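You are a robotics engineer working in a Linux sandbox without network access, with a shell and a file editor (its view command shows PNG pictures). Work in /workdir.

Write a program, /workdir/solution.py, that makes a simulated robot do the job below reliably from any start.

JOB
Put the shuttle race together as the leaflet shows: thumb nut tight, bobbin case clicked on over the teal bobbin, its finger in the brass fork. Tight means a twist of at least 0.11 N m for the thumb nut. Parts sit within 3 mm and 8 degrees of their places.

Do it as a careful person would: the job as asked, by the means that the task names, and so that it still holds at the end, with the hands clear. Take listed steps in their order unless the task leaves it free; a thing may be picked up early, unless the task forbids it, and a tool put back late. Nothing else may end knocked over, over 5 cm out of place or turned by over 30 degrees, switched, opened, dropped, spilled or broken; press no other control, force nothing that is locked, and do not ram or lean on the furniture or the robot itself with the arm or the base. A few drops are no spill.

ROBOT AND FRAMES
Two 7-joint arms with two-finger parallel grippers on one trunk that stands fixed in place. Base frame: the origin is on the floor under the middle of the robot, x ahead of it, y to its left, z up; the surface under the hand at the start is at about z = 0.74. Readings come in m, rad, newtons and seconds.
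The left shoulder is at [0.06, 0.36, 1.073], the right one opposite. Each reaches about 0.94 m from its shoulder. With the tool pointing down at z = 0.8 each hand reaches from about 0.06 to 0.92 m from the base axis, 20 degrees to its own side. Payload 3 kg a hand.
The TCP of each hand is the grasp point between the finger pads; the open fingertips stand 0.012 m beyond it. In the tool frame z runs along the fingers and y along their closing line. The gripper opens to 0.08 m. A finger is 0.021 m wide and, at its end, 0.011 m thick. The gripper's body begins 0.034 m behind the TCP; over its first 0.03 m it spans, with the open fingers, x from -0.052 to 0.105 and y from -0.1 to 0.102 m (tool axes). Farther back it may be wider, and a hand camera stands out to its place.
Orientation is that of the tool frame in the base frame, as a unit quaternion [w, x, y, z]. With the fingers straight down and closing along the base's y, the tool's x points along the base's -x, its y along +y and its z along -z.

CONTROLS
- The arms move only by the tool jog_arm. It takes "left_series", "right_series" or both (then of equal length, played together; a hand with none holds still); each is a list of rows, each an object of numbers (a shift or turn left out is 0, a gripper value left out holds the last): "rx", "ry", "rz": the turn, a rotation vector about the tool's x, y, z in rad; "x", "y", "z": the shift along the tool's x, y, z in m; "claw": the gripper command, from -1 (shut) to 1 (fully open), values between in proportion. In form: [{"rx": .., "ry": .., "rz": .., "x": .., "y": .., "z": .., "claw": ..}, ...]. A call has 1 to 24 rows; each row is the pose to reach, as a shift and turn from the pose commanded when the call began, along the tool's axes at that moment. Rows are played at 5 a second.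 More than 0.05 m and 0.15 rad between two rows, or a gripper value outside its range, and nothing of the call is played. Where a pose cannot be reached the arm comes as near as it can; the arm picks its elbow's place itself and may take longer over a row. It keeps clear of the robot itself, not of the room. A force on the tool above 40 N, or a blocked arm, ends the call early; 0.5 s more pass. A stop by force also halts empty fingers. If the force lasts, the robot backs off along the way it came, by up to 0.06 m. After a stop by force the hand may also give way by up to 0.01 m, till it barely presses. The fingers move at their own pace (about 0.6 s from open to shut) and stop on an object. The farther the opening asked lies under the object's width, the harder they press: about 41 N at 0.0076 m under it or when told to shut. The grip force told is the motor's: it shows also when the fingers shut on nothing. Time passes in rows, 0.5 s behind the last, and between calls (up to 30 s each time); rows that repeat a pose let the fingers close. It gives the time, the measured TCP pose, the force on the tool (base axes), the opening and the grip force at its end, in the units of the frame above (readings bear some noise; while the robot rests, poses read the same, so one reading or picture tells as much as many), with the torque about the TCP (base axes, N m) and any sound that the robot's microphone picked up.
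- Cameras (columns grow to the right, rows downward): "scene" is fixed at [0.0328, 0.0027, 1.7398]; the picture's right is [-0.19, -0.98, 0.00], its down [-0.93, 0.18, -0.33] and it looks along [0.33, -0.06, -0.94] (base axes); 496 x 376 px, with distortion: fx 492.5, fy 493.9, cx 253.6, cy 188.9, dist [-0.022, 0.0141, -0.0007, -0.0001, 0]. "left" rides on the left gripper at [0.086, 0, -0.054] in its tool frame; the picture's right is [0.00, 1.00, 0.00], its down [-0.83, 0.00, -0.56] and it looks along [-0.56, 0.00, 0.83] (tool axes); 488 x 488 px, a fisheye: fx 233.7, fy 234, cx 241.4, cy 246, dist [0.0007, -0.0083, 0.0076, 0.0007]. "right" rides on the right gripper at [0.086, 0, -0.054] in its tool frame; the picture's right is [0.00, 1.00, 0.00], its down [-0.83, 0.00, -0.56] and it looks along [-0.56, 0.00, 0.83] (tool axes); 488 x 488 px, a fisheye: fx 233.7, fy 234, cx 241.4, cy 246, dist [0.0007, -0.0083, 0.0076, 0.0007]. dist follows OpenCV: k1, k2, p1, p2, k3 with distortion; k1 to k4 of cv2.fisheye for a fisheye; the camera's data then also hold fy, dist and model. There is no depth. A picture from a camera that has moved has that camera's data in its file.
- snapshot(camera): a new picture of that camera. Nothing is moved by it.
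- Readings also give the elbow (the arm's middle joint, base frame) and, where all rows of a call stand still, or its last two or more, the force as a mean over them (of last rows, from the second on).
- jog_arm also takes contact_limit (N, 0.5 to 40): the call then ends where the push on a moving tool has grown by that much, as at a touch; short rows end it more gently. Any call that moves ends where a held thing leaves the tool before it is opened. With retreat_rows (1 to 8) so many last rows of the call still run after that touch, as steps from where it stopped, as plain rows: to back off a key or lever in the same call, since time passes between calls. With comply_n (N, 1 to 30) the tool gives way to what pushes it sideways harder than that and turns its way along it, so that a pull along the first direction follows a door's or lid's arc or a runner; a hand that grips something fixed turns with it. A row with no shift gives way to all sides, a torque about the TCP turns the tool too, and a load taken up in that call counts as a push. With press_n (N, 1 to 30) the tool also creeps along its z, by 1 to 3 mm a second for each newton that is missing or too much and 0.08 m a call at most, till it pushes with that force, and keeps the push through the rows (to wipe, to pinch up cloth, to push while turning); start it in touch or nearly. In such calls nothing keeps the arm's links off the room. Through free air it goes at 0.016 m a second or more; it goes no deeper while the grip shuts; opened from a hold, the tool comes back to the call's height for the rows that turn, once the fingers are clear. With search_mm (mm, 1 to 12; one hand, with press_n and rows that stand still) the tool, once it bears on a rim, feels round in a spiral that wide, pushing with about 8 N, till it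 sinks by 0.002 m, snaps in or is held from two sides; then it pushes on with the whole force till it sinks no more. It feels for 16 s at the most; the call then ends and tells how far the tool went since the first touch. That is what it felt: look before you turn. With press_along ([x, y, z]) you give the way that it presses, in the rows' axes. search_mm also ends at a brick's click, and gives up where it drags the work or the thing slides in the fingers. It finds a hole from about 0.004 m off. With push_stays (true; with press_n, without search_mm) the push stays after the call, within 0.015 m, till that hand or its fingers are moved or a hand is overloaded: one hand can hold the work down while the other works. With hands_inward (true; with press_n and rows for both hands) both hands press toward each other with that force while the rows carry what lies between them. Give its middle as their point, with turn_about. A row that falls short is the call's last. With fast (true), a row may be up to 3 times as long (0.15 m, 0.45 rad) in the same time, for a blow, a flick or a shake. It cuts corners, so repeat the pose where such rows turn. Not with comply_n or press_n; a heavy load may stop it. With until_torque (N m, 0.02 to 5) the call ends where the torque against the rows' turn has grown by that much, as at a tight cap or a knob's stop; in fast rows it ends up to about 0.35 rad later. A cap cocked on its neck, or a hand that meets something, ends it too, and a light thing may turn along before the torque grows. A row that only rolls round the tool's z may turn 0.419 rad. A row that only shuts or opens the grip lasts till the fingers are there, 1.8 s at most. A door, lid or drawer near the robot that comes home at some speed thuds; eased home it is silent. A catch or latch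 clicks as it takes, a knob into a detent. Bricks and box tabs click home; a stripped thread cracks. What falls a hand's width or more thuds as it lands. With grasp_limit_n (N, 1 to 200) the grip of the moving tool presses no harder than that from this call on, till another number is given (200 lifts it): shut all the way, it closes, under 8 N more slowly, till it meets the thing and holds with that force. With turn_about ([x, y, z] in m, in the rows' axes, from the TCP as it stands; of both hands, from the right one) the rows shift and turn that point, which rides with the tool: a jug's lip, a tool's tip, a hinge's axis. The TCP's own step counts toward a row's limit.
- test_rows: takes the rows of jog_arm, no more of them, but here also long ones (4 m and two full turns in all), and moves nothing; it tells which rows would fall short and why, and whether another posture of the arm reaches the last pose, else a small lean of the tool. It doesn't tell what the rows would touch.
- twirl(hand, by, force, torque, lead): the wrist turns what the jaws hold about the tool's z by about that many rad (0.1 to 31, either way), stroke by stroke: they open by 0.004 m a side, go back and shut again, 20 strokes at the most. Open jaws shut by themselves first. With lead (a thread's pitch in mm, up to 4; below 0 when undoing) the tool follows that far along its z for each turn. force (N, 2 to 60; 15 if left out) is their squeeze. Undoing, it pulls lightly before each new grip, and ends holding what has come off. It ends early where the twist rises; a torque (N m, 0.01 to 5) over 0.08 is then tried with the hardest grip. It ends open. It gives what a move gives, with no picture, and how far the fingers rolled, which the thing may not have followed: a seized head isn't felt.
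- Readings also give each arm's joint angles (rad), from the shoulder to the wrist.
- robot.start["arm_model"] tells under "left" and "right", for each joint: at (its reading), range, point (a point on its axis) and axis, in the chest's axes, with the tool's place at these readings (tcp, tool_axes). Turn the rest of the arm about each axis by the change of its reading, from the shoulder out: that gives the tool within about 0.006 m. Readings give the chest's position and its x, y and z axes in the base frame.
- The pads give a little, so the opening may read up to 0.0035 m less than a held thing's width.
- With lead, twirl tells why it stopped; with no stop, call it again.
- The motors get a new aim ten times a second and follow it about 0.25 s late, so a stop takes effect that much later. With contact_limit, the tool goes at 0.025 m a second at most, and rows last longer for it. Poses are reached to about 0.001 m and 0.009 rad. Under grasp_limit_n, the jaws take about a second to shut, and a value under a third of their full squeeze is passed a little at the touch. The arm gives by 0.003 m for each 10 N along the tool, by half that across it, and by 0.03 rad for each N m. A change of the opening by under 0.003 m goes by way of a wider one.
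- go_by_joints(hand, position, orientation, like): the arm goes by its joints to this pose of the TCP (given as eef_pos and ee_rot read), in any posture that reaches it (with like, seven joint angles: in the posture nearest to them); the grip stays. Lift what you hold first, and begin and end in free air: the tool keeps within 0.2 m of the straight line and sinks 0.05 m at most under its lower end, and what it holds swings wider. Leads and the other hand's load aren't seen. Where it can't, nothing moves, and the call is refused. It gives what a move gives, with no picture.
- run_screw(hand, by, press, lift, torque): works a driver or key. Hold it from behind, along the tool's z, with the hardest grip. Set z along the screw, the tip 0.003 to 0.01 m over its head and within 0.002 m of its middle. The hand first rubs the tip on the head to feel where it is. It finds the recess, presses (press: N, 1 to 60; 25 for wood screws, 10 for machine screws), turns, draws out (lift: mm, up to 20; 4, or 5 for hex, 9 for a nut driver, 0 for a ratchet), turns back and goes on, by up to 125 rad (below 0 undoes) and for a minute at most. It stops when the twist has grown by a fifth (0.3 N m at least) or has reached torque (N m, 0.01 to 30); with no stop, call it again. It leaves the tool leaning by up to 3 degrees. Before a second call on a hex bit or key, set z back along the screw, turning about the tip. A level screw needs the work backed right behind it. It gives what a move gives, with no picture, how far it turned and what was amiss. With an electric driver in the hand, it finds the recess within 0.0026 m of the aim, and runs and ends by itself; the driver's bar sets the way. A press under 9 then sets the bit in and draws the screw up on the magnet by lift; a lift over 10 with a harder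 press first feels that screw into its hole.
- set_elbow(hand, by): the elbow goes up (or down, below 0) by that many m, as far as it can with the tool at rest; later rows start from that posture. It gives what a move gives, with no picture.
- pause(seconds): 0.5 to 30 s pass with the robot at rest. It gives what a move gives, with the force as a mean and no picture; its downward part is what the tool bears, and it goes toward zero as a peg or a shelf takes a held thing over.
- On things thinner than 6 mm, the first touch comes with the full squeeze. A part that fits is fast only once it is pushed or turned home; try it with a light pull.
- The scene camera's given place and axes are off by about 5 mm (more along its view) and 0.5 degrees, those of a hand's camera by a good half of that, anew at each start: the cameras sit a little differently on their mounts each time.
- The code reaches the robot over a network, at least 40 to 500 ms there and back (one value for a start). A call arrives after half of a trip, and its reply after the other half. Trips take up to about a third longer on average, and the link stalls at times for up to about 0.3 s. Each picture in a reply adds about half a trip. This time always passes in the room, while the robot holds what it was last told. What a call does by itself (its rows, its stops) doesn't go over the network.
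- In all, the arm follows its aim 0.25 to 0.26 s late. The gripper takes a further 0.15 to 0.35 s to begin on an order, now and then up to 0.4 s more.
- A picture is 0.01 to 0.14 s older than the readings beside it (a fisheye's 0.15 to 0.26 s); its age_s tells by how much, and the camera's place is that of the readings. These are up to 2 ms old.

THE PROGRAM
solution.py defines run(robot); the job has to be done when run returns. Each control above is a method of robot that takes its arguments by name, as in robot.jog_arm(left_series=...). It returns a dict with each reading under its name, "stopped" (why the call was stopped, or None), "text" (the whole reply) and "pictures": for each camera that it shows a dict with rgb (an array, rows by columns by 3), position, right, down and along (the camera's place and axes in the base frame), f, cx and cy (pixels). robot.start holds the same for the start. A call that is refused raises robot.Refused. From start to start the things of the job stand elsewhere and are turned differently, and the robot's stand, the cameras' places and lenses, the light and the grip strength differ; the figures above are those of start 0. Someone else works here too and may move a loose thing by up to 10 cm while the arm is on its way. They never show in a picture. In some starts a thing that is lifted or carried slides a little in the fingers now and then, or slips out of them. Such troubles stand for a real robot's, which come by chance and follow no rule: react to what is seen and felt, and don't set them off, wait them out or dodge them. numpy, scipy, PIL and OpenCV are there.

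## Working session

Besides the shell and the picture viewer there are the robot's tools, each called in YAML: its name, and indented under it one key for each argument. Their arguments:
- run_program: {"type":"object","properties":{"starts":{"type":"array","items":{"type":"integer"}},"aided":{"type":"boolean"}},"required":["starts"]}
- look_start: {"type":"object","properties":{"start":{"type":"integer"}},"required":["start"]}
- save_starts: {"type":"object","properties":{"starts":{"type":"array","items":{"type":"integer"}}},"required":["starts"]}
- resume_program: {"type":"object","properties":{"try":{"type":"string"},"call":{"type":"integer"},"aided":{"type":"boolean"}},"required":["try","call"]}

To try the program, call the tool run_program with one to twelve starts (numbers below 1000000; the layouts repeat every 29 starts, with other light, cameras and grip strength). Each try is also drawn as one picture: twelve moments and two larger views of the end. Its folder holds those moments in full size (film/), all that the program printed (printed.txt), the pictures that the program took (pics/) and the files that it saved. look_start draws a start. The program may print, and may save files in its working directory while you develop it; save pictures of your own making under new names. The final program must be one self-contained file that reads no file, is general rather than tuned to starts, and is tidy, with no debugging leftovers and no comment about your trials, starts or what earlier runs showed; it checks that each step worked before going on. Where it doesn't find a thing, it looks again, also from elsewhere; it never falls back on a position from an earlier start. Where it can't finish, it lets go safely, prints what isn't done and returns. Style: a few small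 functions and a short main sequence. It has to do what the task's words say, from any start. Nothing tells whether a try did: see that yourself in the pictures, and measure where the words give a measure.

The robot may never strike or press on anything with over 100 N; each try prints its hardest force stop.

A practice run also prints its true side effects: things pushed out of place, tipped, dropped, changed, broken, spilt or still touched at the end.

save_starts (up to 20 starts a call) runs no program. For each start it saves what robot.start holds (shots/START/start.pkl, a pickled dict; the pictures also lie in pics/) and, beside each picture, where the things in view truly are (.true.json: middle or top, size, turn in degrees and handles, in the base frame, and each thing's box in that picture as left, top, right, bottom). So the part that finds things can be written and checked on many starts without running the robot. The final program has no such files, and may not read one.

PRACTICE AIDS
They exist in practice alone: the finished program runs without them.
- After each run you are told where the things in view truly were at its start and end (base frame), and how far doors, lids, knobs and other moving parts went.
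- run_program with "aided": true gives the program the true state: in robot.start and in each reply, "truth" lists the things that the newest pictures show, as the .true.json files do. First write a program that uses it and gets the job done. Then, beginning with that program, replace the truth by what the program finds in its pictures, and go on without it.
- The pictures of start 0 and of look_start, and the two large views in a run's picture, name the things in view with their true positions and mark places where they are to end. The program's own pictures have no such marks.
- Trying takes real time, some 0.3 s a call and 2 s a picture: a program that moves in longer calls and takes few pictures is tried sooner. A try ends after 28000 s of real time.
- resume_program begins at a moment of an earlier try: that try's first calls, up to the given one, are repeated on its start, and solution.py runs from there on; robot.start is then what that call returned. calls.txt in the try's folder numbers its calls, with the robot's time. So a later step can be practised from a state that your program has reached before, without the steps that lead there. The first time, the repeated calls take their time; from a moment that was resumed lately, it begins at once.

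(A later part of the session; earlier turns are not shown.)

run_program:
  starts: [12,1,3,5,7,8,9,10,11,15]
  aided: true

```text
start 12: the program ran to its end; ended at 1218 s after 606 calls; force stops 0; side effects: none; picture: runs/047_start12/film.png
truly, at the start (base frame, m): shuttle race middle [0.632, 0.18, 0.761], turned 46.0 degrees; shuttle hook middle [0.705, -0.28, 0.749], turned -151.0 degrees; teal bobbin middle [0.493, 0.031, 0.746], turned 96.0 degrees; race ring middle [0.77, -0.013, 0.746], turned 92.0 degrees; thumb nut middle [0.516, -0.164, 0.748], turned -161.0 degrees; bobbin case middle [0.608, -0.293, 0.749], turned 98.0 degrees; shuttle parts tray middle [0.664, -0.088, 0.747], turned -67.0 degrees; green long-sleeved top middle [0.853, -0.353, 0.769]; yellow t-shirt middle [0.856, 0.45, 0.777]
truly, at the end (base frame, m): shuttle race middle [0.72, 0.135, 0.761], turned 50.0 degrees; shuttle hook middle [0.717, 0.138, 0.771], turned 43.0 degrees; teal bobbin middle [0.72, 0.136, 0.77], turned 123.0 degrees; race ring middle [0.77, -0.013, 0.746], turned 92.0 degrees; thumb nut middle [0.516, -0.164, 0.748], turned -161.0 degrees; bobbin case middle [0.608, -0.293, 0.749], turned 98.0 degrees; shuttle parts tray middle [0.665, -0.088, 0.747], turned -68.0 degrees; leaflet middle [0.924, 0.09, 0.873], turned -88.0 degrees; green long-sleeved top middle [0.853, -0.353, 0.769]
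truly, parts that move: mailer front wall turns from 90 (shut) to 0 (open) degrees: 0 at the start, 0 to 0 on the way, 0 at the end
Looking again: stopped in row 6 (right hand): the held thing left the tool; the commanded pose is now the measured one.
Looking again: the hook does not go in.
Looking again: stopped in row 14 (left hand): the held thing left the tool; the commanded pose is now the measured one.
Looking again: a finger met something beside the ring.
Looking again: a finger met something beside the ring.
Looking again: a finger met something beside the ring.
Looking again: a finger met something beside the ring.
Looking again: a finger met something beside the ring.
Looking again: a finger met something beside the ring.
Looking again: a finger met something beside the ring.
Looking again: a finger met something beside the ring.
Looking again: a finger met something beside the ring.
Looking again: a finger met something beside the ring.
Looking again: a finger met something beside the ring.
Looking again: a finger met something beside the ring.
Looking again: a finger met something beside the ring.
Looking again: a finger met something beside the ring.
Looking again: a finger met something beside the ring.
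Looking again: a finger met something beside the ring.
Looking again: a finger met something beside the ring.
Looking again: a finger met something beside the ring.
Looking again: a finger met something beside the ring.
Looking again: a finger met something beside the ring.
Gave up: the ring is lost or would not go on. Not fitted: ring, nut, case.

start 1: the program ran to its end; ended at 735 s after 456 calls; force stops 0; side effects: none; picture: runs/047_start1/film.png
truly, at the start (base frame, m): shuttle race middle [0.605, -0.077, 0.761], turned -8.0 degrees; shuttle hook middle [0.647, -0.209, 0.749], turned -94.0 degrees; teal bobbin middle [0.606, -0.385, 0.746], turned -108.0 degrees; race ring middle [0.49, 0.071, 0.746], turned -139.0 degrees; thumb nut middle [0.635, -0.319, 0.748], turned -35.0 degrees; bobbin case middle [0.511, -0.334, 0.755], turned 46.0 degrees; leaflet middle [0.813, -0.154, 0.873], turned -99.0 degrees; shuttle parts tray middle [0.525, -0.26, 0.747], turned -90.0 degrees; yellow t-shirt middle [0.756, 0.299, 0.777]; green long-sleeved top middle [0.753, -0.503, 0.769]
truly, at the end (base frame, m): shuttle race middle [0.605, -0.077, 0.761], turned -8.0 degrees; shuttle hook middle [0.606, -0.073, 0.771], turned -6.0 degrees; teal bobbin middle [0.608, -0.383, 0.746], turned -111.0 degrees; race ring middle [0.49, 0.071, 0.746], turned -139.0 degrees; thumb nut middle [0.635, -0.319, 0.748], turned -35.0 degrees; bobbin case middle [0.517, -0.334, 0.755], turned 47.0 degrees; shuttle parts tray middle [0.529, -0.26, 0.747], turned -89.0 degrees; green long-sleeved top middle [0.753, -0.503, 0.769]; leaflet middle [0.813, -0.154, 0.873], turned -99.0 degrees
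Looking again: a finger met something beside the bobbin.
Looking again: a finger met something beside the bobbin.
Looking again: a finger met something beside the bobbin.
Looking again: the bobbin did not come up.
Looking again: the bobbin did not come up.
Looking again: the bobbin did not come up.
Looking again: the bobbin did not come up.
Looking again: the bobbin did not come up.
Looking again: the bobbin did not come up.
Looking again: a finger met something beside the bobbin.
Looking again: the bobbin did not come up.
Looking again: the bobbin did not come up.
Looking again: a finger met something beside the bobbin.
Looking again: the bobbin did not come up.
Looking again: the bobbin did not come up.
Looking again: the bobbin did not come up.
Looking again: the bobbin did not come up.
Looking again: the bobbin did not come up.
Looking again: the bobbin did not come up.
Looking again: the bobbin did not come up.
Gave up: the bobbin is lost or would not go on. Not fitted: bobbin, ring, nut, case.

start 3: the program ran to its end; ended at 710 s after 409 calls; force stops 0; side effects: none; picture: runs/047_start3/film.png
truly, at the start (base frame, m): shuttle race middle [0.457, -0.014, 0.761], turned 140.0 degrees; shuttle hook middle [0.493, -0.248, 0.755], turned 127.0 degrees; teal bobbin middle [0.627, -0.11, 0.746], turned 4.0 degrees; race ring middle [0.614, -0.208, 0.755], turned -104.0 degrees; thumb nut middle [0.581, -0.002, 0.748], turned 7.0 degrees; bobbin case middle [0.669, -0.352, 0.749], turned -171.0 degrees; shuttle parts tray middle [0.515, -0.274, 0.747], turned -85.0 degrees; yellow t-shirt middle [0.756, 0.3, 0.777]; green long-sleeved top middle [0.753, -0.503, 0.769]; leaflet middle [0.817, -0.069, 0.873], turned -83.0 degrees
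truly, at the end (base frame, m): shuttle race middle [0.456, -0.015, 0.761], turned 141.0 degrees; shuttle hook middle [0.455, -0.017, 0.771], turned 139.0 degrees; teal bobbin middle [0.457, -0.014, 0.77], turned 26.0 degrees; race ring middle [0.457, -0.014, 0.774], turned 141.0 degrees; thumb nut middle [0.428, 0.009, 0.781], turned 7.0 degrees; bobbin case middle [0.453, -0.019, 0.773], turned 141.0 degrees; shuttle parts tray middle [0.515, -0.274, 0.747], turned -85.0 degrees; leaflet middle [0.817, -0.069, 0.873], turned -83.0 degrees; yellow t-shirt middle [0.756, 0.3, 0.777]
The shuttle race is together.

start 5: the program ran to its end; ended at 752 s after 438 calls; force stops 0; side effects: none; picture: runs/047_start5/film.png
truly, at the start (base frame, m): shuttle race middle [0.421, 0.14, 0.761], turned -153.0 degrees; shuttle hook middle [0.589, -0.216, 0.749], turned 126.0 degrees; teal bobbin middle [0.527, -0.339, 0.746], turned -35.0 degrees; race ring middle [0.545, -0.122, 0.759], turned 151.0 degrees; thumb nut middle [0.352, -0.036, 0.748], turned -69.0 degrees; bobbin case middle [0.571, 0.13, 0.749], turned -43.0 degrees; yellow t-shirt middle [0.706, 0.35, 0.777]; shuttle parts tray middle [0.475, -0.21, 0.747], turned -90.0 degrees; leaflet middle [0.744, -0.084, 0.873], turned -92.0 degrees; green long-sleeved top middle [0.703, -0.453, 0.769]
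truly, at the end (base frame, m): shuttle race middle [0.372, 0.164, 0.761], turned -153.0 degrees; shuttle hook middle [0.374, 0.161, 0.771], turned -156.0 degrees; race ring middle [0.373, 0.164, 0.774], turned -153.0 degrees; thumb nut middle [0.34, 0.147, 0.781], turned -69.0 degrees; bobbin case middle [0.375, 0.159, 0.773], turned -152.0 degrees; yellow t-shirt middle [0.706, 0.35, 0.777]; shuttle parts tray middle [0.475, -0.21, 0.747], turned -90.0 degrees; leaflet middle [0.744, -0.084, 0.873], turned -92.0 degrees
The shuttle race is together.

start 7: the program ran to its end; ended at 843 s after 427 calls; force stops 0; side effects: none; picture: runs/047_start7/film.png
truly, at the start (base frame, m): shuttle race middle [0.478, 0.239, 0.761], turned 109.0 degrees; shuttle hook middle [0.47, 0.119, 0.749], turned -49.0 degrees; teal bobbin middle [0.483, -0.115, 0.752], turned 154.0 degrees; race ring middle [0.638, -0.125, 0.753], turned -70.0 degrees; thumb nut middle [0.384, -0.072, 0.748], turned 179.0 degrees; bobbin case middle [0.624, 0.131, 0.749], turned 94.0 degrees; shuttle parts tray middle [0.525, -0.06, 0.747], turned -90.0 degrees; green long-sleeved top middle [0.753, -0.303, 0.769]; leaflet middle [0.815, 0.062, 0.873], turned -85.0 degrees; yellow t-shirt middle [0.756, 0.5, 0.777]
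truly, at the end (base frame, m): shuttle race middle [0.478, 0.239, 0.761], turned 109.0 degrees; shuttle hook middle [0.475, 0.238, 0.771], turned 109.0 degrees; race ring middle [0.479, 0.24, 0.774], turned 109.0 degrees; thumb nut middle [0.466, 0.275, 0.781], turned 177.0 degrees; bobbin case middle [0.473, 0.237, 0.773], turned 108.0 degrees; shuttle parts tray middle [0.525, -0.06, 0.747], turned -90.0 degrees; leaflet middle [0.815, 0.062, 0.873], turned -85.0 degrees; yellow t-shirt middle [0.756, 0.5, 0.777]
Looking again: stopped in row 15 (left hand): the force on the tool changed by as much as was asked; the commanded pose now lies on the row's line, as far along as the tool got.
Looking again: stopped in row 2 (right hand): the held thing left the tool; the commanded pose is now the measured one.
Looking again: stopped in row 7 (left hand): the held thing left the tool; the commanded pose is now the measured one.
The shuttle race is together.

start 8: the program ran to its end; ended at 1071 s after 636 calls; force stops 0; side effects: none; picture: runs/047_start8/film.png
truly, at the start (base frame, m): shuttle race middle [0.479, 0.08, 0.761], turned 104.0 degrees; shuttle hook middle [0.543, -0.03, 0.749], turned -175.0 degrees; teal bobbin middle [0.369, 0.131, 0.746], turned -142.0 degrees; race ring middle [0.308, -0.036, 0.746], turned 100.0 degrees; thumb nut middle [0.48, -0.366, 0.748], turned 73.0 degrees; bobbin case middle [0.29, -0.272, 0.749], turned 49.0 degrees; shuttle parts tray middle [0.425, -0.21, 0.747], turned -90.0 degrees; green long-sleeved top middle [0.653, -0.453, 0.769]; leaflet middle [0.709, -0.073, 0.873], turned -91.0 degrees; yellow t-shirt middle [0.656, 0.349, 0.777]
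truly, at the end (base frame, m): shuttle race middle [0.479, 0.08, 0.761], turned 104.0 degrees; shuttle hook middle [0.476, 0.079, 0.771], turned 103.0 degrees; teal bobbin middle [0.479, 0.08, 0.77], turned -139.0 degrees; race ring middle [0.308, -0.036, 0.746], turned 100.0 degrees; thumb nut middle [0.48, -0.366, 0.748], turned 73.0 degrees; bobbin case middle [0.29, -0.272, 0.749], turned 49.0 degrees; shuttle parts tray middle [0.425, -0.21, 0.747], turned -90.0 degrees; green long-sleeved top middle [0.653, -0.453, 0.769]
Looking again: the hand did not get where it was sent.
Looking again: the hand did not get where it was sent.
Looking again: the hand did not get where it was sent.
Looking again: the hand did not get where it was sent.
Looking again: the hand did not get where it was sent.
Looking again: the hand did not get where it was sent.
Looking again: the hand did not get where it was sent.
Looking again: the hand did not get where it was sent.
Looking again: the hand did not get where it was sent.
Looking again: the hand did not get where it was sent.
Looking again: the hand did not get where it was sent.
Looking again: the hand did not get where it was sent.
Looking again: the hand did not get where it was sent.
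Looking again: the hand did not get where it was sent.
Looking again: the hand did not get where it was sent.
Looking again: the hand did not get where it was sent.
Looking again: the hand did not get where it was sent.
Looking again: the hand did not get where it was sent.
Looking again: the hand did not get where it was sent.
Gave up: the bobbin is lost or would not go on. Not fitted: bobbin, ring, nut, case.

start 9: the program ran to its end; ended at 720 s after 448 calls; force stops 0; side effects: none; picture: runs/047_start9/film.png
truly, at the start (base frame, m): shuttle race middle [0.426, 0.225, 0.761], turned 4.0 degrees; teal bobbin middle [0.57, 0.196, 0.746], turned 155.0 degrees; race ring middle [0.351, 0.125, 0.746], turned 155.0 degrees; thumb nut middle [0.568, 0.074, 0.748], turned -159.0 degrees; bobbin case middle [0.463, 0.029, 0.755], turned 40.0 degrees; leaflet middle [0.724, 0.063, 0.873], turned -82.0 degrees; shuttle parts tray middle [0.479, -0.072, 0.747], turned -92.0 degrees; yellow t-shirt middle [0.706, 0.499, 0.777]; green long-sleeved top middle [0.703, -0.303, 0.769]
truly, at the end (base frame, m): shuttle race middle [0.426, 0.225, 0.761], turned 4.0 degrees; shuttle hook middle [0.425, 0.228, 0.771], turned 3.0 degrees; race ring middle [0.426, 0.225, 0.774], turned 4.0 degrees; thumb nut middle [0.463, 0.228, 0.781], turned -170.0 degrees; bobbin case middle [0.425, 0.231, 0.773], turned 3.0 degrees; shuttle parts tray middle [0.479, -0.072, 0.747], turned -92.0 degrees; leaflet middle [0.724, 0.063, 0.873], turned -82.0 degrees; yellow t-shirt middle [0.706, 0.499, 0.777]
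truly, parts that move: mailer left front ear turns from 90 (shut) to 0 (open) degrees: -0 at the start, -0 to -0 on the way, -0 at the end; mailer front wall turns from 90 (shut) to 0 (open) degrees: 0 at the start, 0 to 0 on the way, 0 at the end
Looking again: the ring did not come up.
Looking again: stopped in row 7 (left hand): the held thing left the tool; the commanded pose is now the measured one.
Looking again: a finger met something beside the case.
The shuttle race is together.

start 10: the program ran to its end; ended at 925 s after 529 calls; force stops 0; side effects: none; picture: runs/047_start10/film.png
truly, at the start (base frame, m): shuttle race middle [0.572, 0.087, 0.761], turned -145.0 degrees; shuttle hook middle [0.658, -0.095, 0.749], turned -104.0 degrees; teal bobbin middle [0.505, -0.04, 0.746], turned 116.0 degrees; race ring middle [0.53, -0.159, 0.757], turned -124.0 degrees; thumb nut middle [0.656, -0.268, 0.748], turned 12.0 degrees; bobbin case middle [0.556, -0.444, 0.749], turned -16.0 degrees; shuttle parts tray middle [0.511, -0.272, 0.747], turned -88.0 degrees; yellow t-shirt middle [0.756, 0.3, 0.777]; leaflet middle [0.815, -0.151, 0.873], turned -89.0 degrees
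truly, at the end (base frame, m): shuttle race middle [0.571, 0.086, 0.761], turned -145.0 degrees; shuttle hook middle [0.573, 0.083, 0.771], turned -144.0 degrees; teal bobbin middle [0.571, 0.085, 0.77], turned 119.0 degrees; race ring middle [0.57, 0.086, 0.774], turned -145.0 degrees; thumb nut middle [0.54, 0.065, 0.781], turned 23.0 degrees; bobbin case middle [0.574, 0.081, 0.773], turned -145.0 degrees; yellow t-shirt middle [0.756, 0.3, 0.777]; leaflet middle [0.815, -0.151, 0.873], turned -89.0 degrees; shuttle parts tray middle [0.511, -0.272, 0.747], turned -88.0 degrees
Looking again: the case does not go in.
Looking again: the case does not go in.
The shuttle race is together.

start 11: the program ran to its end; ended at 666 s after 354 calls; force stops 0; side effects: none; picture: runs/047_start11/film.png
truly, at the start (base frame, m): shuttle race middle [0.515, 0.192, 0.761], turned -49.0 degrees; shuttle hook middle [0.579, 0.078, 0.749], turned 77.0 degrees; teal bobbin middle [0.527, -0.273, 0.746], turned 58.0 degrees; race ring middle [0.506, -0.192, 0.755], turned -39.0 degrees; thumb nut middle [0.364, 0.075, 0.748], turned -159.0 degrees; bobbin case middle [0.389, -0.283, 0.749], turned -109.0 degrees; green long-sleeved top middle [0.703, -0.353, 0.769]; yellow t-shirt middle [0.706, 0.45, 0.777]; shuttle parts tray middle [0.475, -0.11, 0.747], turned -90.0 degrees; leaflet middle [0.773, 0.064, 0.873], turned -104.0 degrees
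truly, at the end (base frame, m): shuttle race middle [0.515, 0.193, 0.761], turned -49.0 degrees; shuttle hook middle [0.517, 0.194, 0.771], turned -51.0 degrees; race ring middle [0.514, 0.193, 0.774], turned -49.0 degrees; thumb nut middle [0.539, 0.165, 0.781], turned 172.0 degrees; bobbin case middle [0.519, 0.196, 0.773], turned -47.0 degrees; leaflet middle [0.773, 0.064, 0.873], turned -104.0 degrees; shuttle parts tray middle [0.475, -0.11, 0.747], turned -90.0 degrees; yellow t-shirt middle [0.706, 0.45, 0.777]
Looking again: stopped in row 4 (right hand): the held thing left the tool; the commanded pose is now the measured one.
Looking again: stopped in row 5 (right hand): the held thing left the tool; the commanded pose is now the measured one.
The shuttle race is together.

start 15: the program ran to its end; ended at 777 s after 389 calls; force stops 0; side effects: none; picture: runs/047_start15/film.png
truly, at the start (base frame, m): shuttle race middle [0.531, 0.155, 0.761], turned 43.0 degrees; shuttle hook middle [0.505, -0.06, 0.755], turned 50.0 degrees; teal bobbin middle [0.717, -0.062, 0.746], turned -139.0 degrees; race ring middle [0.475, -0.18, 0.753], turned -84.0 degrees; thumb nut middle [0.651, 0.133, 0.748], turned -171.0 degrees; bobbin case middle [0.656, -0.186, 0.749], turned -46.0 degrees; shuttle parts tray middle [0.575, -0.06, 0.747], turned -90.0 degrees; green long-sleeved top middle [0.803, -0.303, 0.769]; leaflet middle [0.868, 0.161, 0.873], turned -86.0 degrees; yellow t-shirt middle [0.806, 0.499, 0.777]
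truly, at the end (base frame, m): shuttle race middle [0.53, 0.156, 0.761], turned 43.0 degrees; shuttle hook middle [0.528, 0.159, 0.771], turned 45.0 degrees; teal bobbin middle [0.53, 0.157, 0.77], turned -116.0 degrees; race ring middle [0.529, 0.157, 0.774], turned 43.0 degrees; thumb nut middle [0.557, 0.181, 0.781], turned 168.0 degrees; bobbin case middle [0.526, 0.161, 0.773], turned 42.0 degrees; shuttle parts tray middle [0.575, -0.06, 0.747], turned -90.0 degrees; leaflet middle [0.868, 0.161, 0.873], turned -86.0 degrees; yellow t-shirt middle [0.806, 0.499, 0.777]
Looking again: stopped in row 6 (left hand): the held thing left the tool; the commanded pose is now the measured one.
The shuttle race is together.
```

```bash
cd /workdir && wc -l dev/c*.py dev/dbg.py && cat dev/c4_hand.py
```

```text
  190 dev/c1_shapes.py
  111 dev/c2_vision.py
  170 dev/c3_search.py
  168 dev/c4_hand.py
  193 dev/c5_look.py
  325 dev/c6_steps.py
    8 dev/col.py
   98 dev/collect.py
   27 dev/dbg.py
 1290 total


# ---------------------------------------------------------------- hands

class Trouble(Exception):
    """A step did not work."""


TIP = 12                             # the fingertips stand this far beyond the TCP
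CAMERA = np.array([86.0, 0, -54])    # in the tool frame
BODY = np.array([(x, y, z) for x, z in ((-52, -80), (-52, -44), (-30, -34), (0, -34), (35, -34))
                 for y in np.linspace(-102, 102, 13)]
                + [(x, y, z) for x, z in ((60, -34), (85, -44), (106, -56)) for y in (-25, 0, 25)])


def hull(opening):
    """Points on the underside of the hand, in the tool frame."""
    tips = [(x, side * (opening / 2 + y), z) for x in (-10, -5, 0, 5, 10) for side in (-1, 1)
            for y, z in ((0, TIP), (4, TIP), (8, TIP), (12, TIP), (18, -6))]
    return np.vstack([BODY, tips])


def fingers(opening):
    return tuple(box(-9, 9, y, y + 14.5, -34, TIP) for y in (opening / 2, -opening / 2 - 14.5))


class Hand:
    """An arm, the pose it was last told (aim), the pose it has (at), and the part it holds at pose hold."""

    def __init__(self, robot, side):
        self.robot, self.side, self.sign = robot, side, 1 if side == 'left' else -1
        self.shoulder, self.home = np.array([60, 360 * self.sign]), pose(420, 360 * self.sign, 1380) @ DOWN
        self.mount, self.part, self.hold, self.heard = np.eye(4), None, None, ''
        self.read(robot.start)
        self.aim = self.at

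    def read(self, reply):
        w, x, y, z = reply[self.side + '_ee_rot']
        self.at = pose(*1000 * np.array(reply[self.side + '_eef_pos']),
                       *Rotation.from_quat([x, y, z, w]).as_rotvec(degrees=True))
        self.width = 1000 * reply[self.side + '_gripper_width']
        self.swivel = reply[self.side + '_joint angles'][2]
        self.stopped = reply.get('stopped') or ''
        self.heard += str(reply.get('heard', ''))
        CLOCK[:] = reply.get('time_s', 0), reply  # DEV
        if reply.get('heard'): log('  heard', reply['heard'])  # DEV
        if 'out of reach' in reply['text']: log('  SHORT', self.side, self.at[:3, 3], self.roll(self.at), np.array(reply[self.side + '_joint angles']), reply['text'].split('as the arm can')[1][:120].split('\n')[0])  # DEV

    @property
    def parked(self):
        return apart(self.aim, self.home) < 20

    def rest(self):
        """Waits till the arm stands still."""
        for _ in range(5):
            before = self.at
            self.read(self.robot.pause(seconds=0.5))
            if norm((self.at - before)[:3, 3]) < 0.3:
                break

    def look(self):
        """A picture at rest. The aim is drawn towards the measured pose, so that the two do not drift apart."""
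        self.rest()
        drift = numbers(inv(self.aim) @ self.at)
        self.aim = self.aim @ pose(*drift * np.where(abs(drift) > 2, 0.8, 0.35))
        view = View(self.robot.snapshot(camera=self.side)['pictures'][self.side], self)
        keep(view, aim=self.aim)  # DEV
        return view

    def bodies(self):
        """What the hand itself hides from its camera."""
        return [(fingers(self.width), self.at)] + ([(SHAPES[self.part], self.at @ self.hold)] if self.part else [])

    def jog(self, goals, opening=None, **options):
        """One call through these poses. Tells whether it got to the last."""
        rows = []
        for goal in goals:
            step = numbers(inv(self.aim) @ goal)
            rows.append(dict(zip(('x', 'y', 'z', 'rx', 'ry', 'rz'), [*step[:3] / 1000, *np.radians(step[3:])])))
            if opening is not None:
                rows[-1]['claw'] = min(opening, 80) / 40 - 1
        try:
            self.read(self.robot.jog_arm(**{self.side + '_series': rows}, **options))
        except self.robot.Refused as refusal:
            raise Trouble(refusal)
        if not self.stopped and norm(numbers(inv(goals[-1]) @ self.at)) > 10:
            self.rest()
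        arrived = not self.stopped and norm(numbers(inv(goals[-1]) @ self.at)) < 10
        if 'on the row' in self.stopped:
            way = (goals[-1] - self.aim)[:3, 3]
            self.aim = pose(*way * (way @ (self.at - goals[-1])[:3, 3]) / max(way @ way, 1e-6)) @ goals[-1]
        else:
            self.aim = goals[-1] if arrived else self.at
        if not arrived and 'on the row' not in self.stopped and 'torque grew' not in self.stopped: log('  jog', self.stopped[:110], numbers(inv(goals[-1]) @ self.at), options)  # DEV
        return arrived

    def follow(self, path, opening=None, **options):
        return all(self.jog(path[first:first + 24], opening, **options) for first in range(0, len(path), 24))

    def move(self, goal, opening=None, step=30, **options):
        """Straight to a pose nearby."""
        change = numbers(inv(self.aim) @ goal)
        count = int(max(norm(change[:3]) / step, norm(change[3:]) / 7)) + 1
        return self.follow([self.aim @ pose(*change * (i + 1) / count) for i in range(count)], opening, **options)

    def grip(self, opening, **options):
        if not self.jog([self.aim] * 3, opening, **options):
            self.jog([self.aim] * 3, opening, **options)

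    def bearing(self, T):
        """The tool's heading at this place with the wrist in the middle of its range."""
        return np.degrees(np.arctan2(*(T[:2, 3] - self.shoulder)[::-1])) - 45 * self.sign

    def roll(self, T):
        """How far the wrist is turned at this pose from the middle of its range."""
        return wrap(np.degrees(np.arctan2(-T[0, 1], T[1, 1])) - self.bearing(T))

    def above(self, spot, height, roll):
        """The pose with the fingers straight down at this height over the table, and the wrist at this roll."""
        return pose(*spot[:2, 3], TABLE + height, rz=self.bearing(spot) + roll) @ DOWN

    def stretch(self, points):
        """By how much these points are too near or too far for easy work."""
        return np.maximum(abs(norm(points[..., :2] - self.shoulder, axis=-1) - 540) - 190, 0)

    def strain(self, T):
        """The cost of a pose near the ends of the arm's reach or of the wrist's range."""
        stretch, roll = self.stretch(apply(T, np.array([0, 0, -250]))), abs(self.roll(T))
        return max(stretch - 15, 0) ** 2 / 120 + max(roll - 130, 0) ** 2 / 10 + roll / 200

    def in_reach(self, T):
        out = T[:2, 3] - self.shoulder
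        return pose(*out * (np.clip(norm(out), 305, 770) / norm(out) - 1)) @ T

    def travel(self, goal, bench, opening=None):
        """Parks the other hand. Then up, across and down; a part is carried low and with a light touch."""
        for other in bench.hands:
            if other is not self and not other.parked and goal is not self.home:
                other.travel(other.home, bench)
        start, shift, path = self.aim, (goal - self.aim)[:3, 3], []
        turn = self.roll(goal) + self.bearing(goal) - self.roll(start) - self.bearing(start)
        tilt = numbers(inv(pose(rz=turn) @ start) @ goal)[3:]
        for part in np.linspace(0, 1, int(max(norm(shift) / (20 if self.part else 36), (abs(turn) + norm(tilt)) / 8)) + 2):
            T = pose(rz=turn * part) @ start @ pose(0, 0, 0, *tilt * part)
            T[:3, 3] = start[:3, 3] + shift * part
            path.append(self.in_reach(T))
        body = np.vstack([hull(self.width), hull(opening or self.width)]
                         + ([apply(self.hold, creases(SHAPES[self.part])[::8, :3])] if self.part else []))
        clear = [T[2, 3] + bench.headroom(apply(T, body)) for T in path]
        if self.part:
            levels = ndimage.maximum_filter1d(clear, 3)
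        else:
            levels = [max(T[2, 3], *clear, min(max(start[2, 3], goal[2, 3]), TABLE + 120)) for T in path]
        path = [start, *(pose(z=level - T[2, 3]) @ T for T, level in zip(path, levels)), goal]
        rows = [A + (B - A) * part for A, B in zip(path, path[1:])
                for part in np.linspace(0, 1, int(norm((B - A)[:3, 3]) / 45) + 2)[1:]]
        if not self.follow(rows, opening, **{'contact_limit': 8} if self.part else {}):
            raise Trouble(self.stopped or 'the hand did not get where it was sent')
        if abs(self.swivel) > 0.4:
            before = self.at, np.array(CLOCK[1][self.side + '_joint angles']), CLOCK[0]  # DEV
            self.read(self.robot.set_elbow(hand=self.side, by=0.3))
            log('  elbow', before[1], np.array(CLOCK[1][self.side + '_joint angles']), (self.at - before[0])[:3, 3], CLOCK[0] - before[2], CLOCK[1]['text'][:150].split('time_s')[0].replace('\n', ' '))  # DEV


def hand_for(bench, spot):
    """The hand that reaches this spot, if possible the race as well, and is at work already."""
    return min(bench.hands, key=lambda hand: 3 * hand.stretch(spot[:3, 3]) + hand.stretch(bench.poses['race'][:3, 3])
               + 5 * hand.parked)
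```

```bash
cd /workdir && cat dev/c6_steps.py
```

```text
# ---------------------------------------------------------------- picking and placing

def grips(name):
    """The grips on an upright part: TCP pose in the part's frame, width, cost, and whether it fits at the seat."""
    def grip(turn, x, y, tips, width, cost, fits=True):
        return [(pose(rz=turn) @ pose(x, y, tips + abs(tilt) / 7, rz=flip) @ DOWN @ pose(ry=tilt) @ pose(z=-TIP),
                 width, cost + abs(tilt) / 2, fits and not tilt)
                for flip in (0, 180) for tilt in ((0, -14, 14) if tips > 2 else (0,))]

    if name == 'hook':
        ways = [grip(turn, x, 6.1, tips, 17.4, abs(turn) / 20 + abs(x) + tips - 6.5)
                for turn in range(-35, 36, 7) for x in (0, -4, 4) for tips in (6.5, 10)]
        ways += [grip(90 + turn, 4.5, 0, 6.5, 28.2, 6 + abs(turn) / 10) for turn in (-10, 0, 10)]
    elif name == 'ring':
        ways = [grip(90, x, 0, 5.2, 13.8, 24.8 - x, x > 20) for x in (24.8, 21, 17)]
        ways += [grip(turn, 39, 0, 1.2, 13.7, 10, False) for turn in (0, 180)]
        ways += [grip(turn, 0, 0, 1.2, 53.8, 4 + abs(turn) / 20) for turn in range(-45, 46, 15)]
    elif name == 'case':
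        ways = [grip(90 + turn, x, 0, tips, 24.6, abs(x) + tips - 8, abs(turn) == 40)
                for turn in range(-40, 41, 10) for x in (0, -4, 4) for tips in (8, 11.5)]
    else:
        width, depths = {'bobbin': (20.2, (3, 6.5)), 'nut': (19.4, (3.5, 6.5, 11.5))}[name]
        ways = [grip(turn, x, 0, tips, width, abs(x) + tips - depths[0])
                for turn in range(0, 180, 10) for x in (0, -4, 4, -7, 7) for tips in depths]
    return [way for pair in ways for way in pair]


def seat_cost(hand, bench, T, wide=False):
    return hand.strain(T) + bench.overlap(apply(T, BODY), wide)


def choose_grip(hand, bench, name, T):
    """The best grip, its width, and whether the part can go to its seat in it."""
    ways, seat = grips(name), bench.poses['race'] @ SEATS[name]
    here = np.array([cost + hand.strain(T @ G) + bench.overlap(apply(T @ G, hull(width + 8))) for G, width, cost, _ in ways])
    there = np.array([seat_cost(hand, bench, seat @ G) * (name not in ROUND) if fits else np.inf for G, _, _, fits in ways])
    there -= there.min()
    best = (here + np.minimum(there, 20)).argmin()
    log('grip', hand.side, name, numbers(ways[best][0] @ DOWN)[[0, 1, 2, 5]], ways[best][1], 'cost', here[best], there[best], 'roll', hand.roll(T @ ways[best][0]))  # DEV
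    return *ways[best][:2], there[best] < 20


def pick(hand, bench, name, T, G, width):
    """Grips a part gently, so that it is not flung if it slips, and lifts it a little."""
    hand.travel(T @ G @ pose(z=-24), bench, width + 8)
    view = hand.look()
    follow_up(view, bench)
    seen, support = fit([view], SHAPES[name], T, (2, 2, 0.3, 0.5, 0.5, 3), hand.bodies())
    log('hover', name, support, numbers(inv(T) @ seen))  # DEV
    if support < 0.2:
        raise Trouble(f'the {name} is no longer there')
    if hand.move(T @ G @ pose(z=-5), step=2, contact_limit=4):
        hand.move(T @ G, step=0.8, contact_limit=4)
    short = -apply(inv(T @ G), hand.at[:3, 3])[2]
    if short > 3:
        bench.bump(apply(hand.at, hull(width + 8)[len(BODY):]))
        raise Trouble(f'a finger met something beside the {name}')
    hand.grip(width - 4.2)
    hand.rest()
    hand.part, hand.span, hand.heard = name, width, ''
    hand.hold = hand.gripped = inv(hand.at) @ T
    hand.hold[1, 3] = inv(G)[1, 3]
    del bench.poses[name]
    bench.redraw()
    hand.first_seen = seen_in_hand(hand.look(), hand)
    log('gripped', name, 'short', short, 'width', hand.width, width, CLOCK[1][hand.side + '_gripper_force'])  # DEV
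    if abs(hand.width - width + 0.7) > 1.6 or not hand.move(pose(z=10) @ hand.aim, step=3, contact_limit=5):
        release(hand, bench)
        raise Trouble(f'the {name} did not come up')


def holding(hand):
    return hand.part and hand.width > hand.span - 2.6


def release(hand, bench):
    """Opens the fingers, draws them back, and notes where the part should now be."""
    name, T = hand.part, hand.at @ hand.hold
    hand.grip(hand.span + 6)
    hand.part, bench.poses[name] = None, T
    hand.move(hand.aim @ pose(z=-26), step=9)
    bench.redraw()


def free_spot(hand, bench):
    """A bare place on the table near the hand, well away from everything, that both hands reach."""
    grid = level_grid((520, -50), (220, 350), 10).reshape(-1, 3)
    cells = bench.cells(grid)
    room = np.minimum(bench.room, ndimage.distance_transform_edt(bench.wide == 0) + 20)[cells]
    clear = ndimage.distance_transform_edt(bench.tall == 0)[cells]
    cost = (norm(grid - hand.at[:3, 3], axis=1) / 10 + 2 * np.maximum(75 - room, 0) + np.maximum(120 - clear, 0)
            + sum(other.stretch(grid + [20, 0, 0]) for other in bench.hands))
    return pose(*grid[cost.argmin()])


def set_down(hand, bench, goal=None):
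    """Lowers the held part onto a free spot, the tool turned as in the goal (else so that the part is level)."""
    spot, tool = free_spot(hand, bench), inv(hand.hold) if goal is None else goal
    points = apply(tool @ hand.hold, creases(SHAPES[hand.part])[:, :3])
    tool = pose(*-points.mean(0)[:2], -min(*points[:, 2], *apply(tool, hull(hand.span))[:, 2] - 1.5)) @ tool
    goal = min((spot @ pose(rz=turn) @ tool for turn in range(0, 360, 10)),
               key=lambda T: seat_cost(hand, bench, T, wide=True) + abs(hand.roll(T)) / 30)
    hand.travel(pose(z=14) @ goal, bench)
    hand.move(pose(z=-1) @ goal, step=0.8, contact_limit=3)
    release(hand, bench)


def purchase(points, tool):
    """Where the pads would close on these points: the tool's pose, the width, and a cost if they would bear badly."""
    x, y, z = apply(inv(tool), points).T
    between, on_pad = y[(abs(x) < 12) & (z < TIP + 1.5)], (abs(x) < 8.5) & (abs(z - 2) < 8.5)
    sides = [np.c_[x, z][on_pad & (abs(y - end) < 0.9)] for end in (between.min(initial=99), between.max(initial=-99))]
    if min(map(len, sides)) == 0:
        return tool, 0, np.inf
    cost = 80 / min(map(len, sides)) ** 0.5 + norm(sides[0].mean(0) - sides[1].mean(0))
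    return tool @ pose(y=(between.min() + between.max()) / 2), np.ptp(between) + 0.7, cost


def upturns(hand, bench, name, T):
    """Ways to grip a tipped part and tilt the tool so that it comes up: cost, grip, width and the tool's last tilt."""
    points, tilts = apply(T, lattice(SHAPES[name], 0.7)), (-28, -14, 0, 18, 36, 52)
    fallen, ground = np.degrees(np.arctan2(T[1, 2], T[0, 2])), points[:, 2].min()
    for turn, first, x, lift in product(range(0, 360, 180 if lean(T) < 160 else 30), tilts, range(-12, 13, 3), (1.5, 4, 8)):
        tool = pose(*points.mean(0)[:2], rz=fallen + turn) @ pose(x) @ DOWN @ pose(ry=first)
        tool, width, cost = purchase(points, pose(z=ground + lift - apply(tool, hull(0))[:, 2].min()) @ tool)
        last = min((DOWN @ pose(ry=tilt) for tilt in tilts), key=lambda last: lean(last @ inv(tool) @ T))
        drop = apply(last @ inv(tool), points[::7])[:, 2].min() - apply(last, hull(0))[:, 2].min()
        cost += lean(last @ inv(tool) @ T) / 4 + max(drop, 0) + seat_cost(hand, bench, tool, wide=True)
        yield cost + bench.overlap(apply(tool, hull(width + 8))), inv(T) @ tool, width, last


def turn_up(hand, bench, name, T):
    """Turns a tipped part as far towards upright as the wrist can, and sets it down."""
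    cost, G, width, last = min(upturns(hand, bench, name, T), key=lambda way: way[0])
    log('turn up', name, cost, numbers(G), width, lean(last @ inv(G)), 'tilts', lean(T @ G @ DOWN), lean(last @ DOWN))  # DEV
    pick(hand, bench, name, T, G, width)
    set_down(hand, bench, last)


def seen_in_hand(view, hand):
    """The held part's pose in the hand as a picture shows it, where it may have slid or swung since it was gripped."""
    swings = (0, -10, 10) if hand.part == 'ring' else (0,)
    starts = [hand.at @ pose(z=slid, ry=swing) @ hand.gripped for slid in (0, 3.5) for swing in swings]
    seen, support = best_fit([view], SHAPES[hand.part], starts, (0.8, 0.8, 3, 3, 3, 3), hand.bodies()[:1])
    log('in hand', hand.part, support, numbers(inv(hand.at) @ seen @ inv(hand.gripped)), hand.width, err(hand.part, seen))  # DEV
    return inv(hand.at) @ seen if support > 0.25 else hand.gripped


def check_hold(view, hand):
    """Makes sure that the part is still held, and notes where it is if it has slid or swung."""
    if not holding(hand):
        raise Trouble(f'the {hand.part} slipped out')
    seen = seen_in_hand(view, hand)
    change = numbers(seen @ inv(hand.first_seen)) * [1, 0, 1, 0, 1, 1]
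    hand.hold = pose(*change * (abs(change[2:]) > [1.8, 1, 2.5, 2.5]).any()) @ hand.gripped
    hand.alt = hand.gripped, seen, seen @ inv(hand.first_seen) @ hand.gripped  # DEV
    if change[2] > 4.2:
        raise Trouble(f'the {hand.part} slid to the fingertips')


# Heights in the race: where a part begins to meet it, where the part comes to bear, where the fingertips do.
DEPTHS = {'hook': (29, 22, 28), 'bobbin': (40, 23.6, 37), 'ring': (43, 28, 38), 'nut': (43, 38.5, 32.5),
          'case': (40, 23.6, 39.6)}
NUDGES = [(0.1 * k * np.cos(2.4 * k), 0.1 * k * np.sin(2.4 * k)) for k in range(10)]


def insert(hand, bench):
    """Lowers the held part into the race till it or the fingers bear there. Where it meets an edge it tries again."""
    name = hand.part
    meets, bears, fingertips = DEPTHS[name]
    turns = [pose(rz=turn) for turn in range(0, 360, 10 if name in ROUND else 360)]

    def tool(turn, height, x=0, y=0):
        return bench.poses['race'] @ pose(x, y, height - SEATS[name][2, 3]) @ SEATS[name] @ turn @ inv(hand.hold)

    for nudge in NUDGES:
        turn = min(turns, key=lambda turn: seat_cost(hand, bench, tool(turn, bears))
                   + abs(hand.roll(tool(turn, bears)) - hand.roll(hand.aim)) / 100)
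        hand.travel(tool(turn, max(meets + 10, 51)), bench)
        view = watch_race(hand, bench)
        if view is None:
            continue
        check_hold(view, hand)
        hand.move(tool(turn, meets + 3, *nudge), step=5, contact_limit=3)
        hand.move(tool(turn, bears - 2, *nudge), step=1, contact_limit=3)
        hand.rest()
        at = inv(bench.poses['race']) @ hand.at
        above = min((at @ hand.hold)[2, 3] - bears, at[2, 3] - TIP - fingertips)
        log('insert', hand.side, name, np.array(nudge), 'above', above, 'base', numbers(at @ hand.hold)[[0, 1, 2, 5]], 'tips', at[2, 3] - TIP, tell(name))  # DEV
        if TRUTH: log('  ALT', name, *np.round([*[v for H in hand.alt for v in (hand.at @ H)[:3, 3] - true_pose(name)[:3, 3]], *(bench.poses['race'] - true_pose('race'))[:2, 3], *hand.at[:2, 0], above], 2))  # DEV
        if above < 1.3 and holding(hand):
            release(hand, bench)
            bench.poses[name] = bench.poses['race'] @ SEATS[name]
            return
    raise Trouble(f'the {name} does not go in')


def carry(hand, bench, name, T):
    """Picks a part up and puts it into the race, or else down again where it is easier to take."""
    if lean(T) > 30:
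        return turn_up(hand, bench, name, T)
    G, width, fits = choose_grip(hand, bench, name, T)
    pick(hand, bench, name, T, G, width)
    race = bench.poses['race'][:3, 3]
    if fits and hand.stretch(race) < min(other.stretch(race) for other in bench.hands) + 25:
        insert(hand, bench)
    else:
        set_down(hand, bench)


def sits(bench, name, T, proud):
    """Whether a part at this pose is in its seat, or stands at most so far proud of it."""
    x, y, z, _, _, turn = numbers(inv(bench.poses['race'] @ SEATS[name]) @ T)
    log('sits', name, np.array([x, y, z, turn, lean(T)]), tell(name))  # DEV
    return np.hypot(x, y) < 2.7 and -3 < z < proud and lean(T) < 5 and (name in ROUND or abs(turn) < 6)


# ---------------------------------------------------------------- fastening

def tighten(hand, bench):
    """Turns the nut on in strokes till it stops three strokes in a row with more than the twist asked for."""
    nut = bench.poses['nut']

    def tool(roll, turned):
        return hand.above(bench.poses['race'] @ SEATS['nut'], max(nut[2, 3] - TABLE + 7 - turned / 450, 39.5) + TIP, roll)

    rolls = np.arange(130, -131, -10)
    costs = np.array([bench.overlap(apply(tool(roll, 9000), BODY)) for roll in rolls])
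    labels, _ = ndimage.label(costs <= np.sort(costs)[5])
    rolls = rolls[labels == np.bincount(labels[labels > 0]).argmax()][:25]
    hand.travel(pose(z=15) @ tool(rolls[0], 0), bench, 27)
    if not watch_race(hand, bench):
        raise Trouble('the race was moved')
    turned, stops = 0, 0
    while stops < 3 and turned < 3600:
        hand.follow([hand.aim @ pose(rz=-turn) for turn in np.arange(20, rolls[0] - hand.roll(hand.aim) + 1, 20)])
        hand.move(tool(rolls[0], turned), step=5, contact_limit=8)
        hand.grip(0, grasp_limit_n=23)
        hand.jog([hand.aim @ pose(z=turn / 450, rz=turn) for turn in rolls[0] - rolls[2::2]], until_torque=0.125)
        turned, stops = turned + max(rolls[0] - hand.roll(hand.at), 20), (stops + 1) * ('torque' in hand.stopped)
        log('stroke', turned, stops, hand.width, CLOCK[1][hand.side + '_gripper_force'], CLOCK[1][hand.side + '_torque'], numbers(inv(bench.poses['race'] @ SEATS['nut']) @ hand.at)[:3], tell('nut'), err('race', bench.poses['race']))  # DEV
        hand.grip(27, grasp_limit_n=200)
    hand.move(pose(z=26) @ hand.aim)
    bench.poses['nut'] = bench.poses['race'] @ SEATS['nut']
    if stops < 3:
        raise Trouble('the nut does not get tight')


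def click_on(hand, bench):
    """Presses the case down with the shut fingers till it snaps on."""
    top = min((hand.above(bench.poses['case'], SEATS['case'][2, 3] + 18 + TIP, roll) for roll in range(-130, 131, 10)),
              key=lambda T: seat_cost(hand, bench, T) + abs(T[:3, 1] @ bench.poses['race'][:3, 0]))
    hand.travel(pose(z=22) @ top, bench, 0)
    if not watch_race(hand, bench):
        raise Trouble('the race was moved')
    hand.move(pose(z=5) @ top, step=3, contact_limit=4)
    for force in 8, 18:
        hand.move(pose(z=-7) @ top, step=0.7, contact_limit=force)
        log('press', force, hand.at[2, 3] - top[2, 3], hand.heard, tell('case'))  # DEV
        if 'snap' in hand.heard:
            break
    hand.move(pose(z=26) @ top)
    if 'snap' not in hand.heard:
        raise Trouble('the case does not click on')


# How a part is made fast, and how far it may stand proud of its seat before that.
FASTENINGS = {'nut': (tighten, 7.5), 'case': (click_on, 4)}


# ---------------------------------------------------------------- the job

def let_go(bench):
    """Puts down what a hand still holds, and gets the fingers clear."""
    for hand in bench.hands:
        with suppress(Trouble):
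            if holding(hand):
                set_down(hand, bench)
        with suppress(Trouble):
            if hand.part:
                release(hand, bench)
            elif hand.at[2, 3] < TABLE + 100:
                hand.move(hand.aim @ pose(z=-30))


def fit_part(bench, name):
    """Looks where a part is and takes the next step with it, until it is seen to be fast in its seat."""
    fasten, proud = FASTENINGS.get(name, (None, 2.3))
    fast = fasten is None
    for _ in range(20):
        try:
            T = locate(bench, name)
            if T is None:
                break
            if not sits(bench, name, T, proud):
                fast = fasten is None
                carry(hand_for(bench, T), bench, name, T)
            elif fast and sits(bench, name, T, 2.5):
                return bench.build_in(name)
            else:
                fasten(hand_for(bench, T), bench)
                fast = True
        except Trouble as trouble:
            print(f'Looking again: {trouble}.')
            let_go(bench)
    raise Trouble(f'the {name} is lost or would not go on')


def run(robot):
    robot = Spy(robot)  # DEV
    bench, to_do = Bench([Hand(robot, 'left'), Hand(robot, 'right')]), list(SEATS)
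    try:
        get_bearings(bench)
        log('stock', *[(k, err(k, bench.poses[k])[:2]) for k in SEATS if k in bench.poses])  # DEV
        while to_do:
            fit_part(bench, to_do[0])
            to_do.pop(0)
        print('The shuttle race is together.')
    except Trouble as trouble:
        print(f'Gave up: {trouble}. Not fitted: {", ".join(to_do)}.')
    let_go(bench)
    log('end', *[(k, *tell(k)[1:]) for k in SEATS])  # DEV
    report()  # DEV
```

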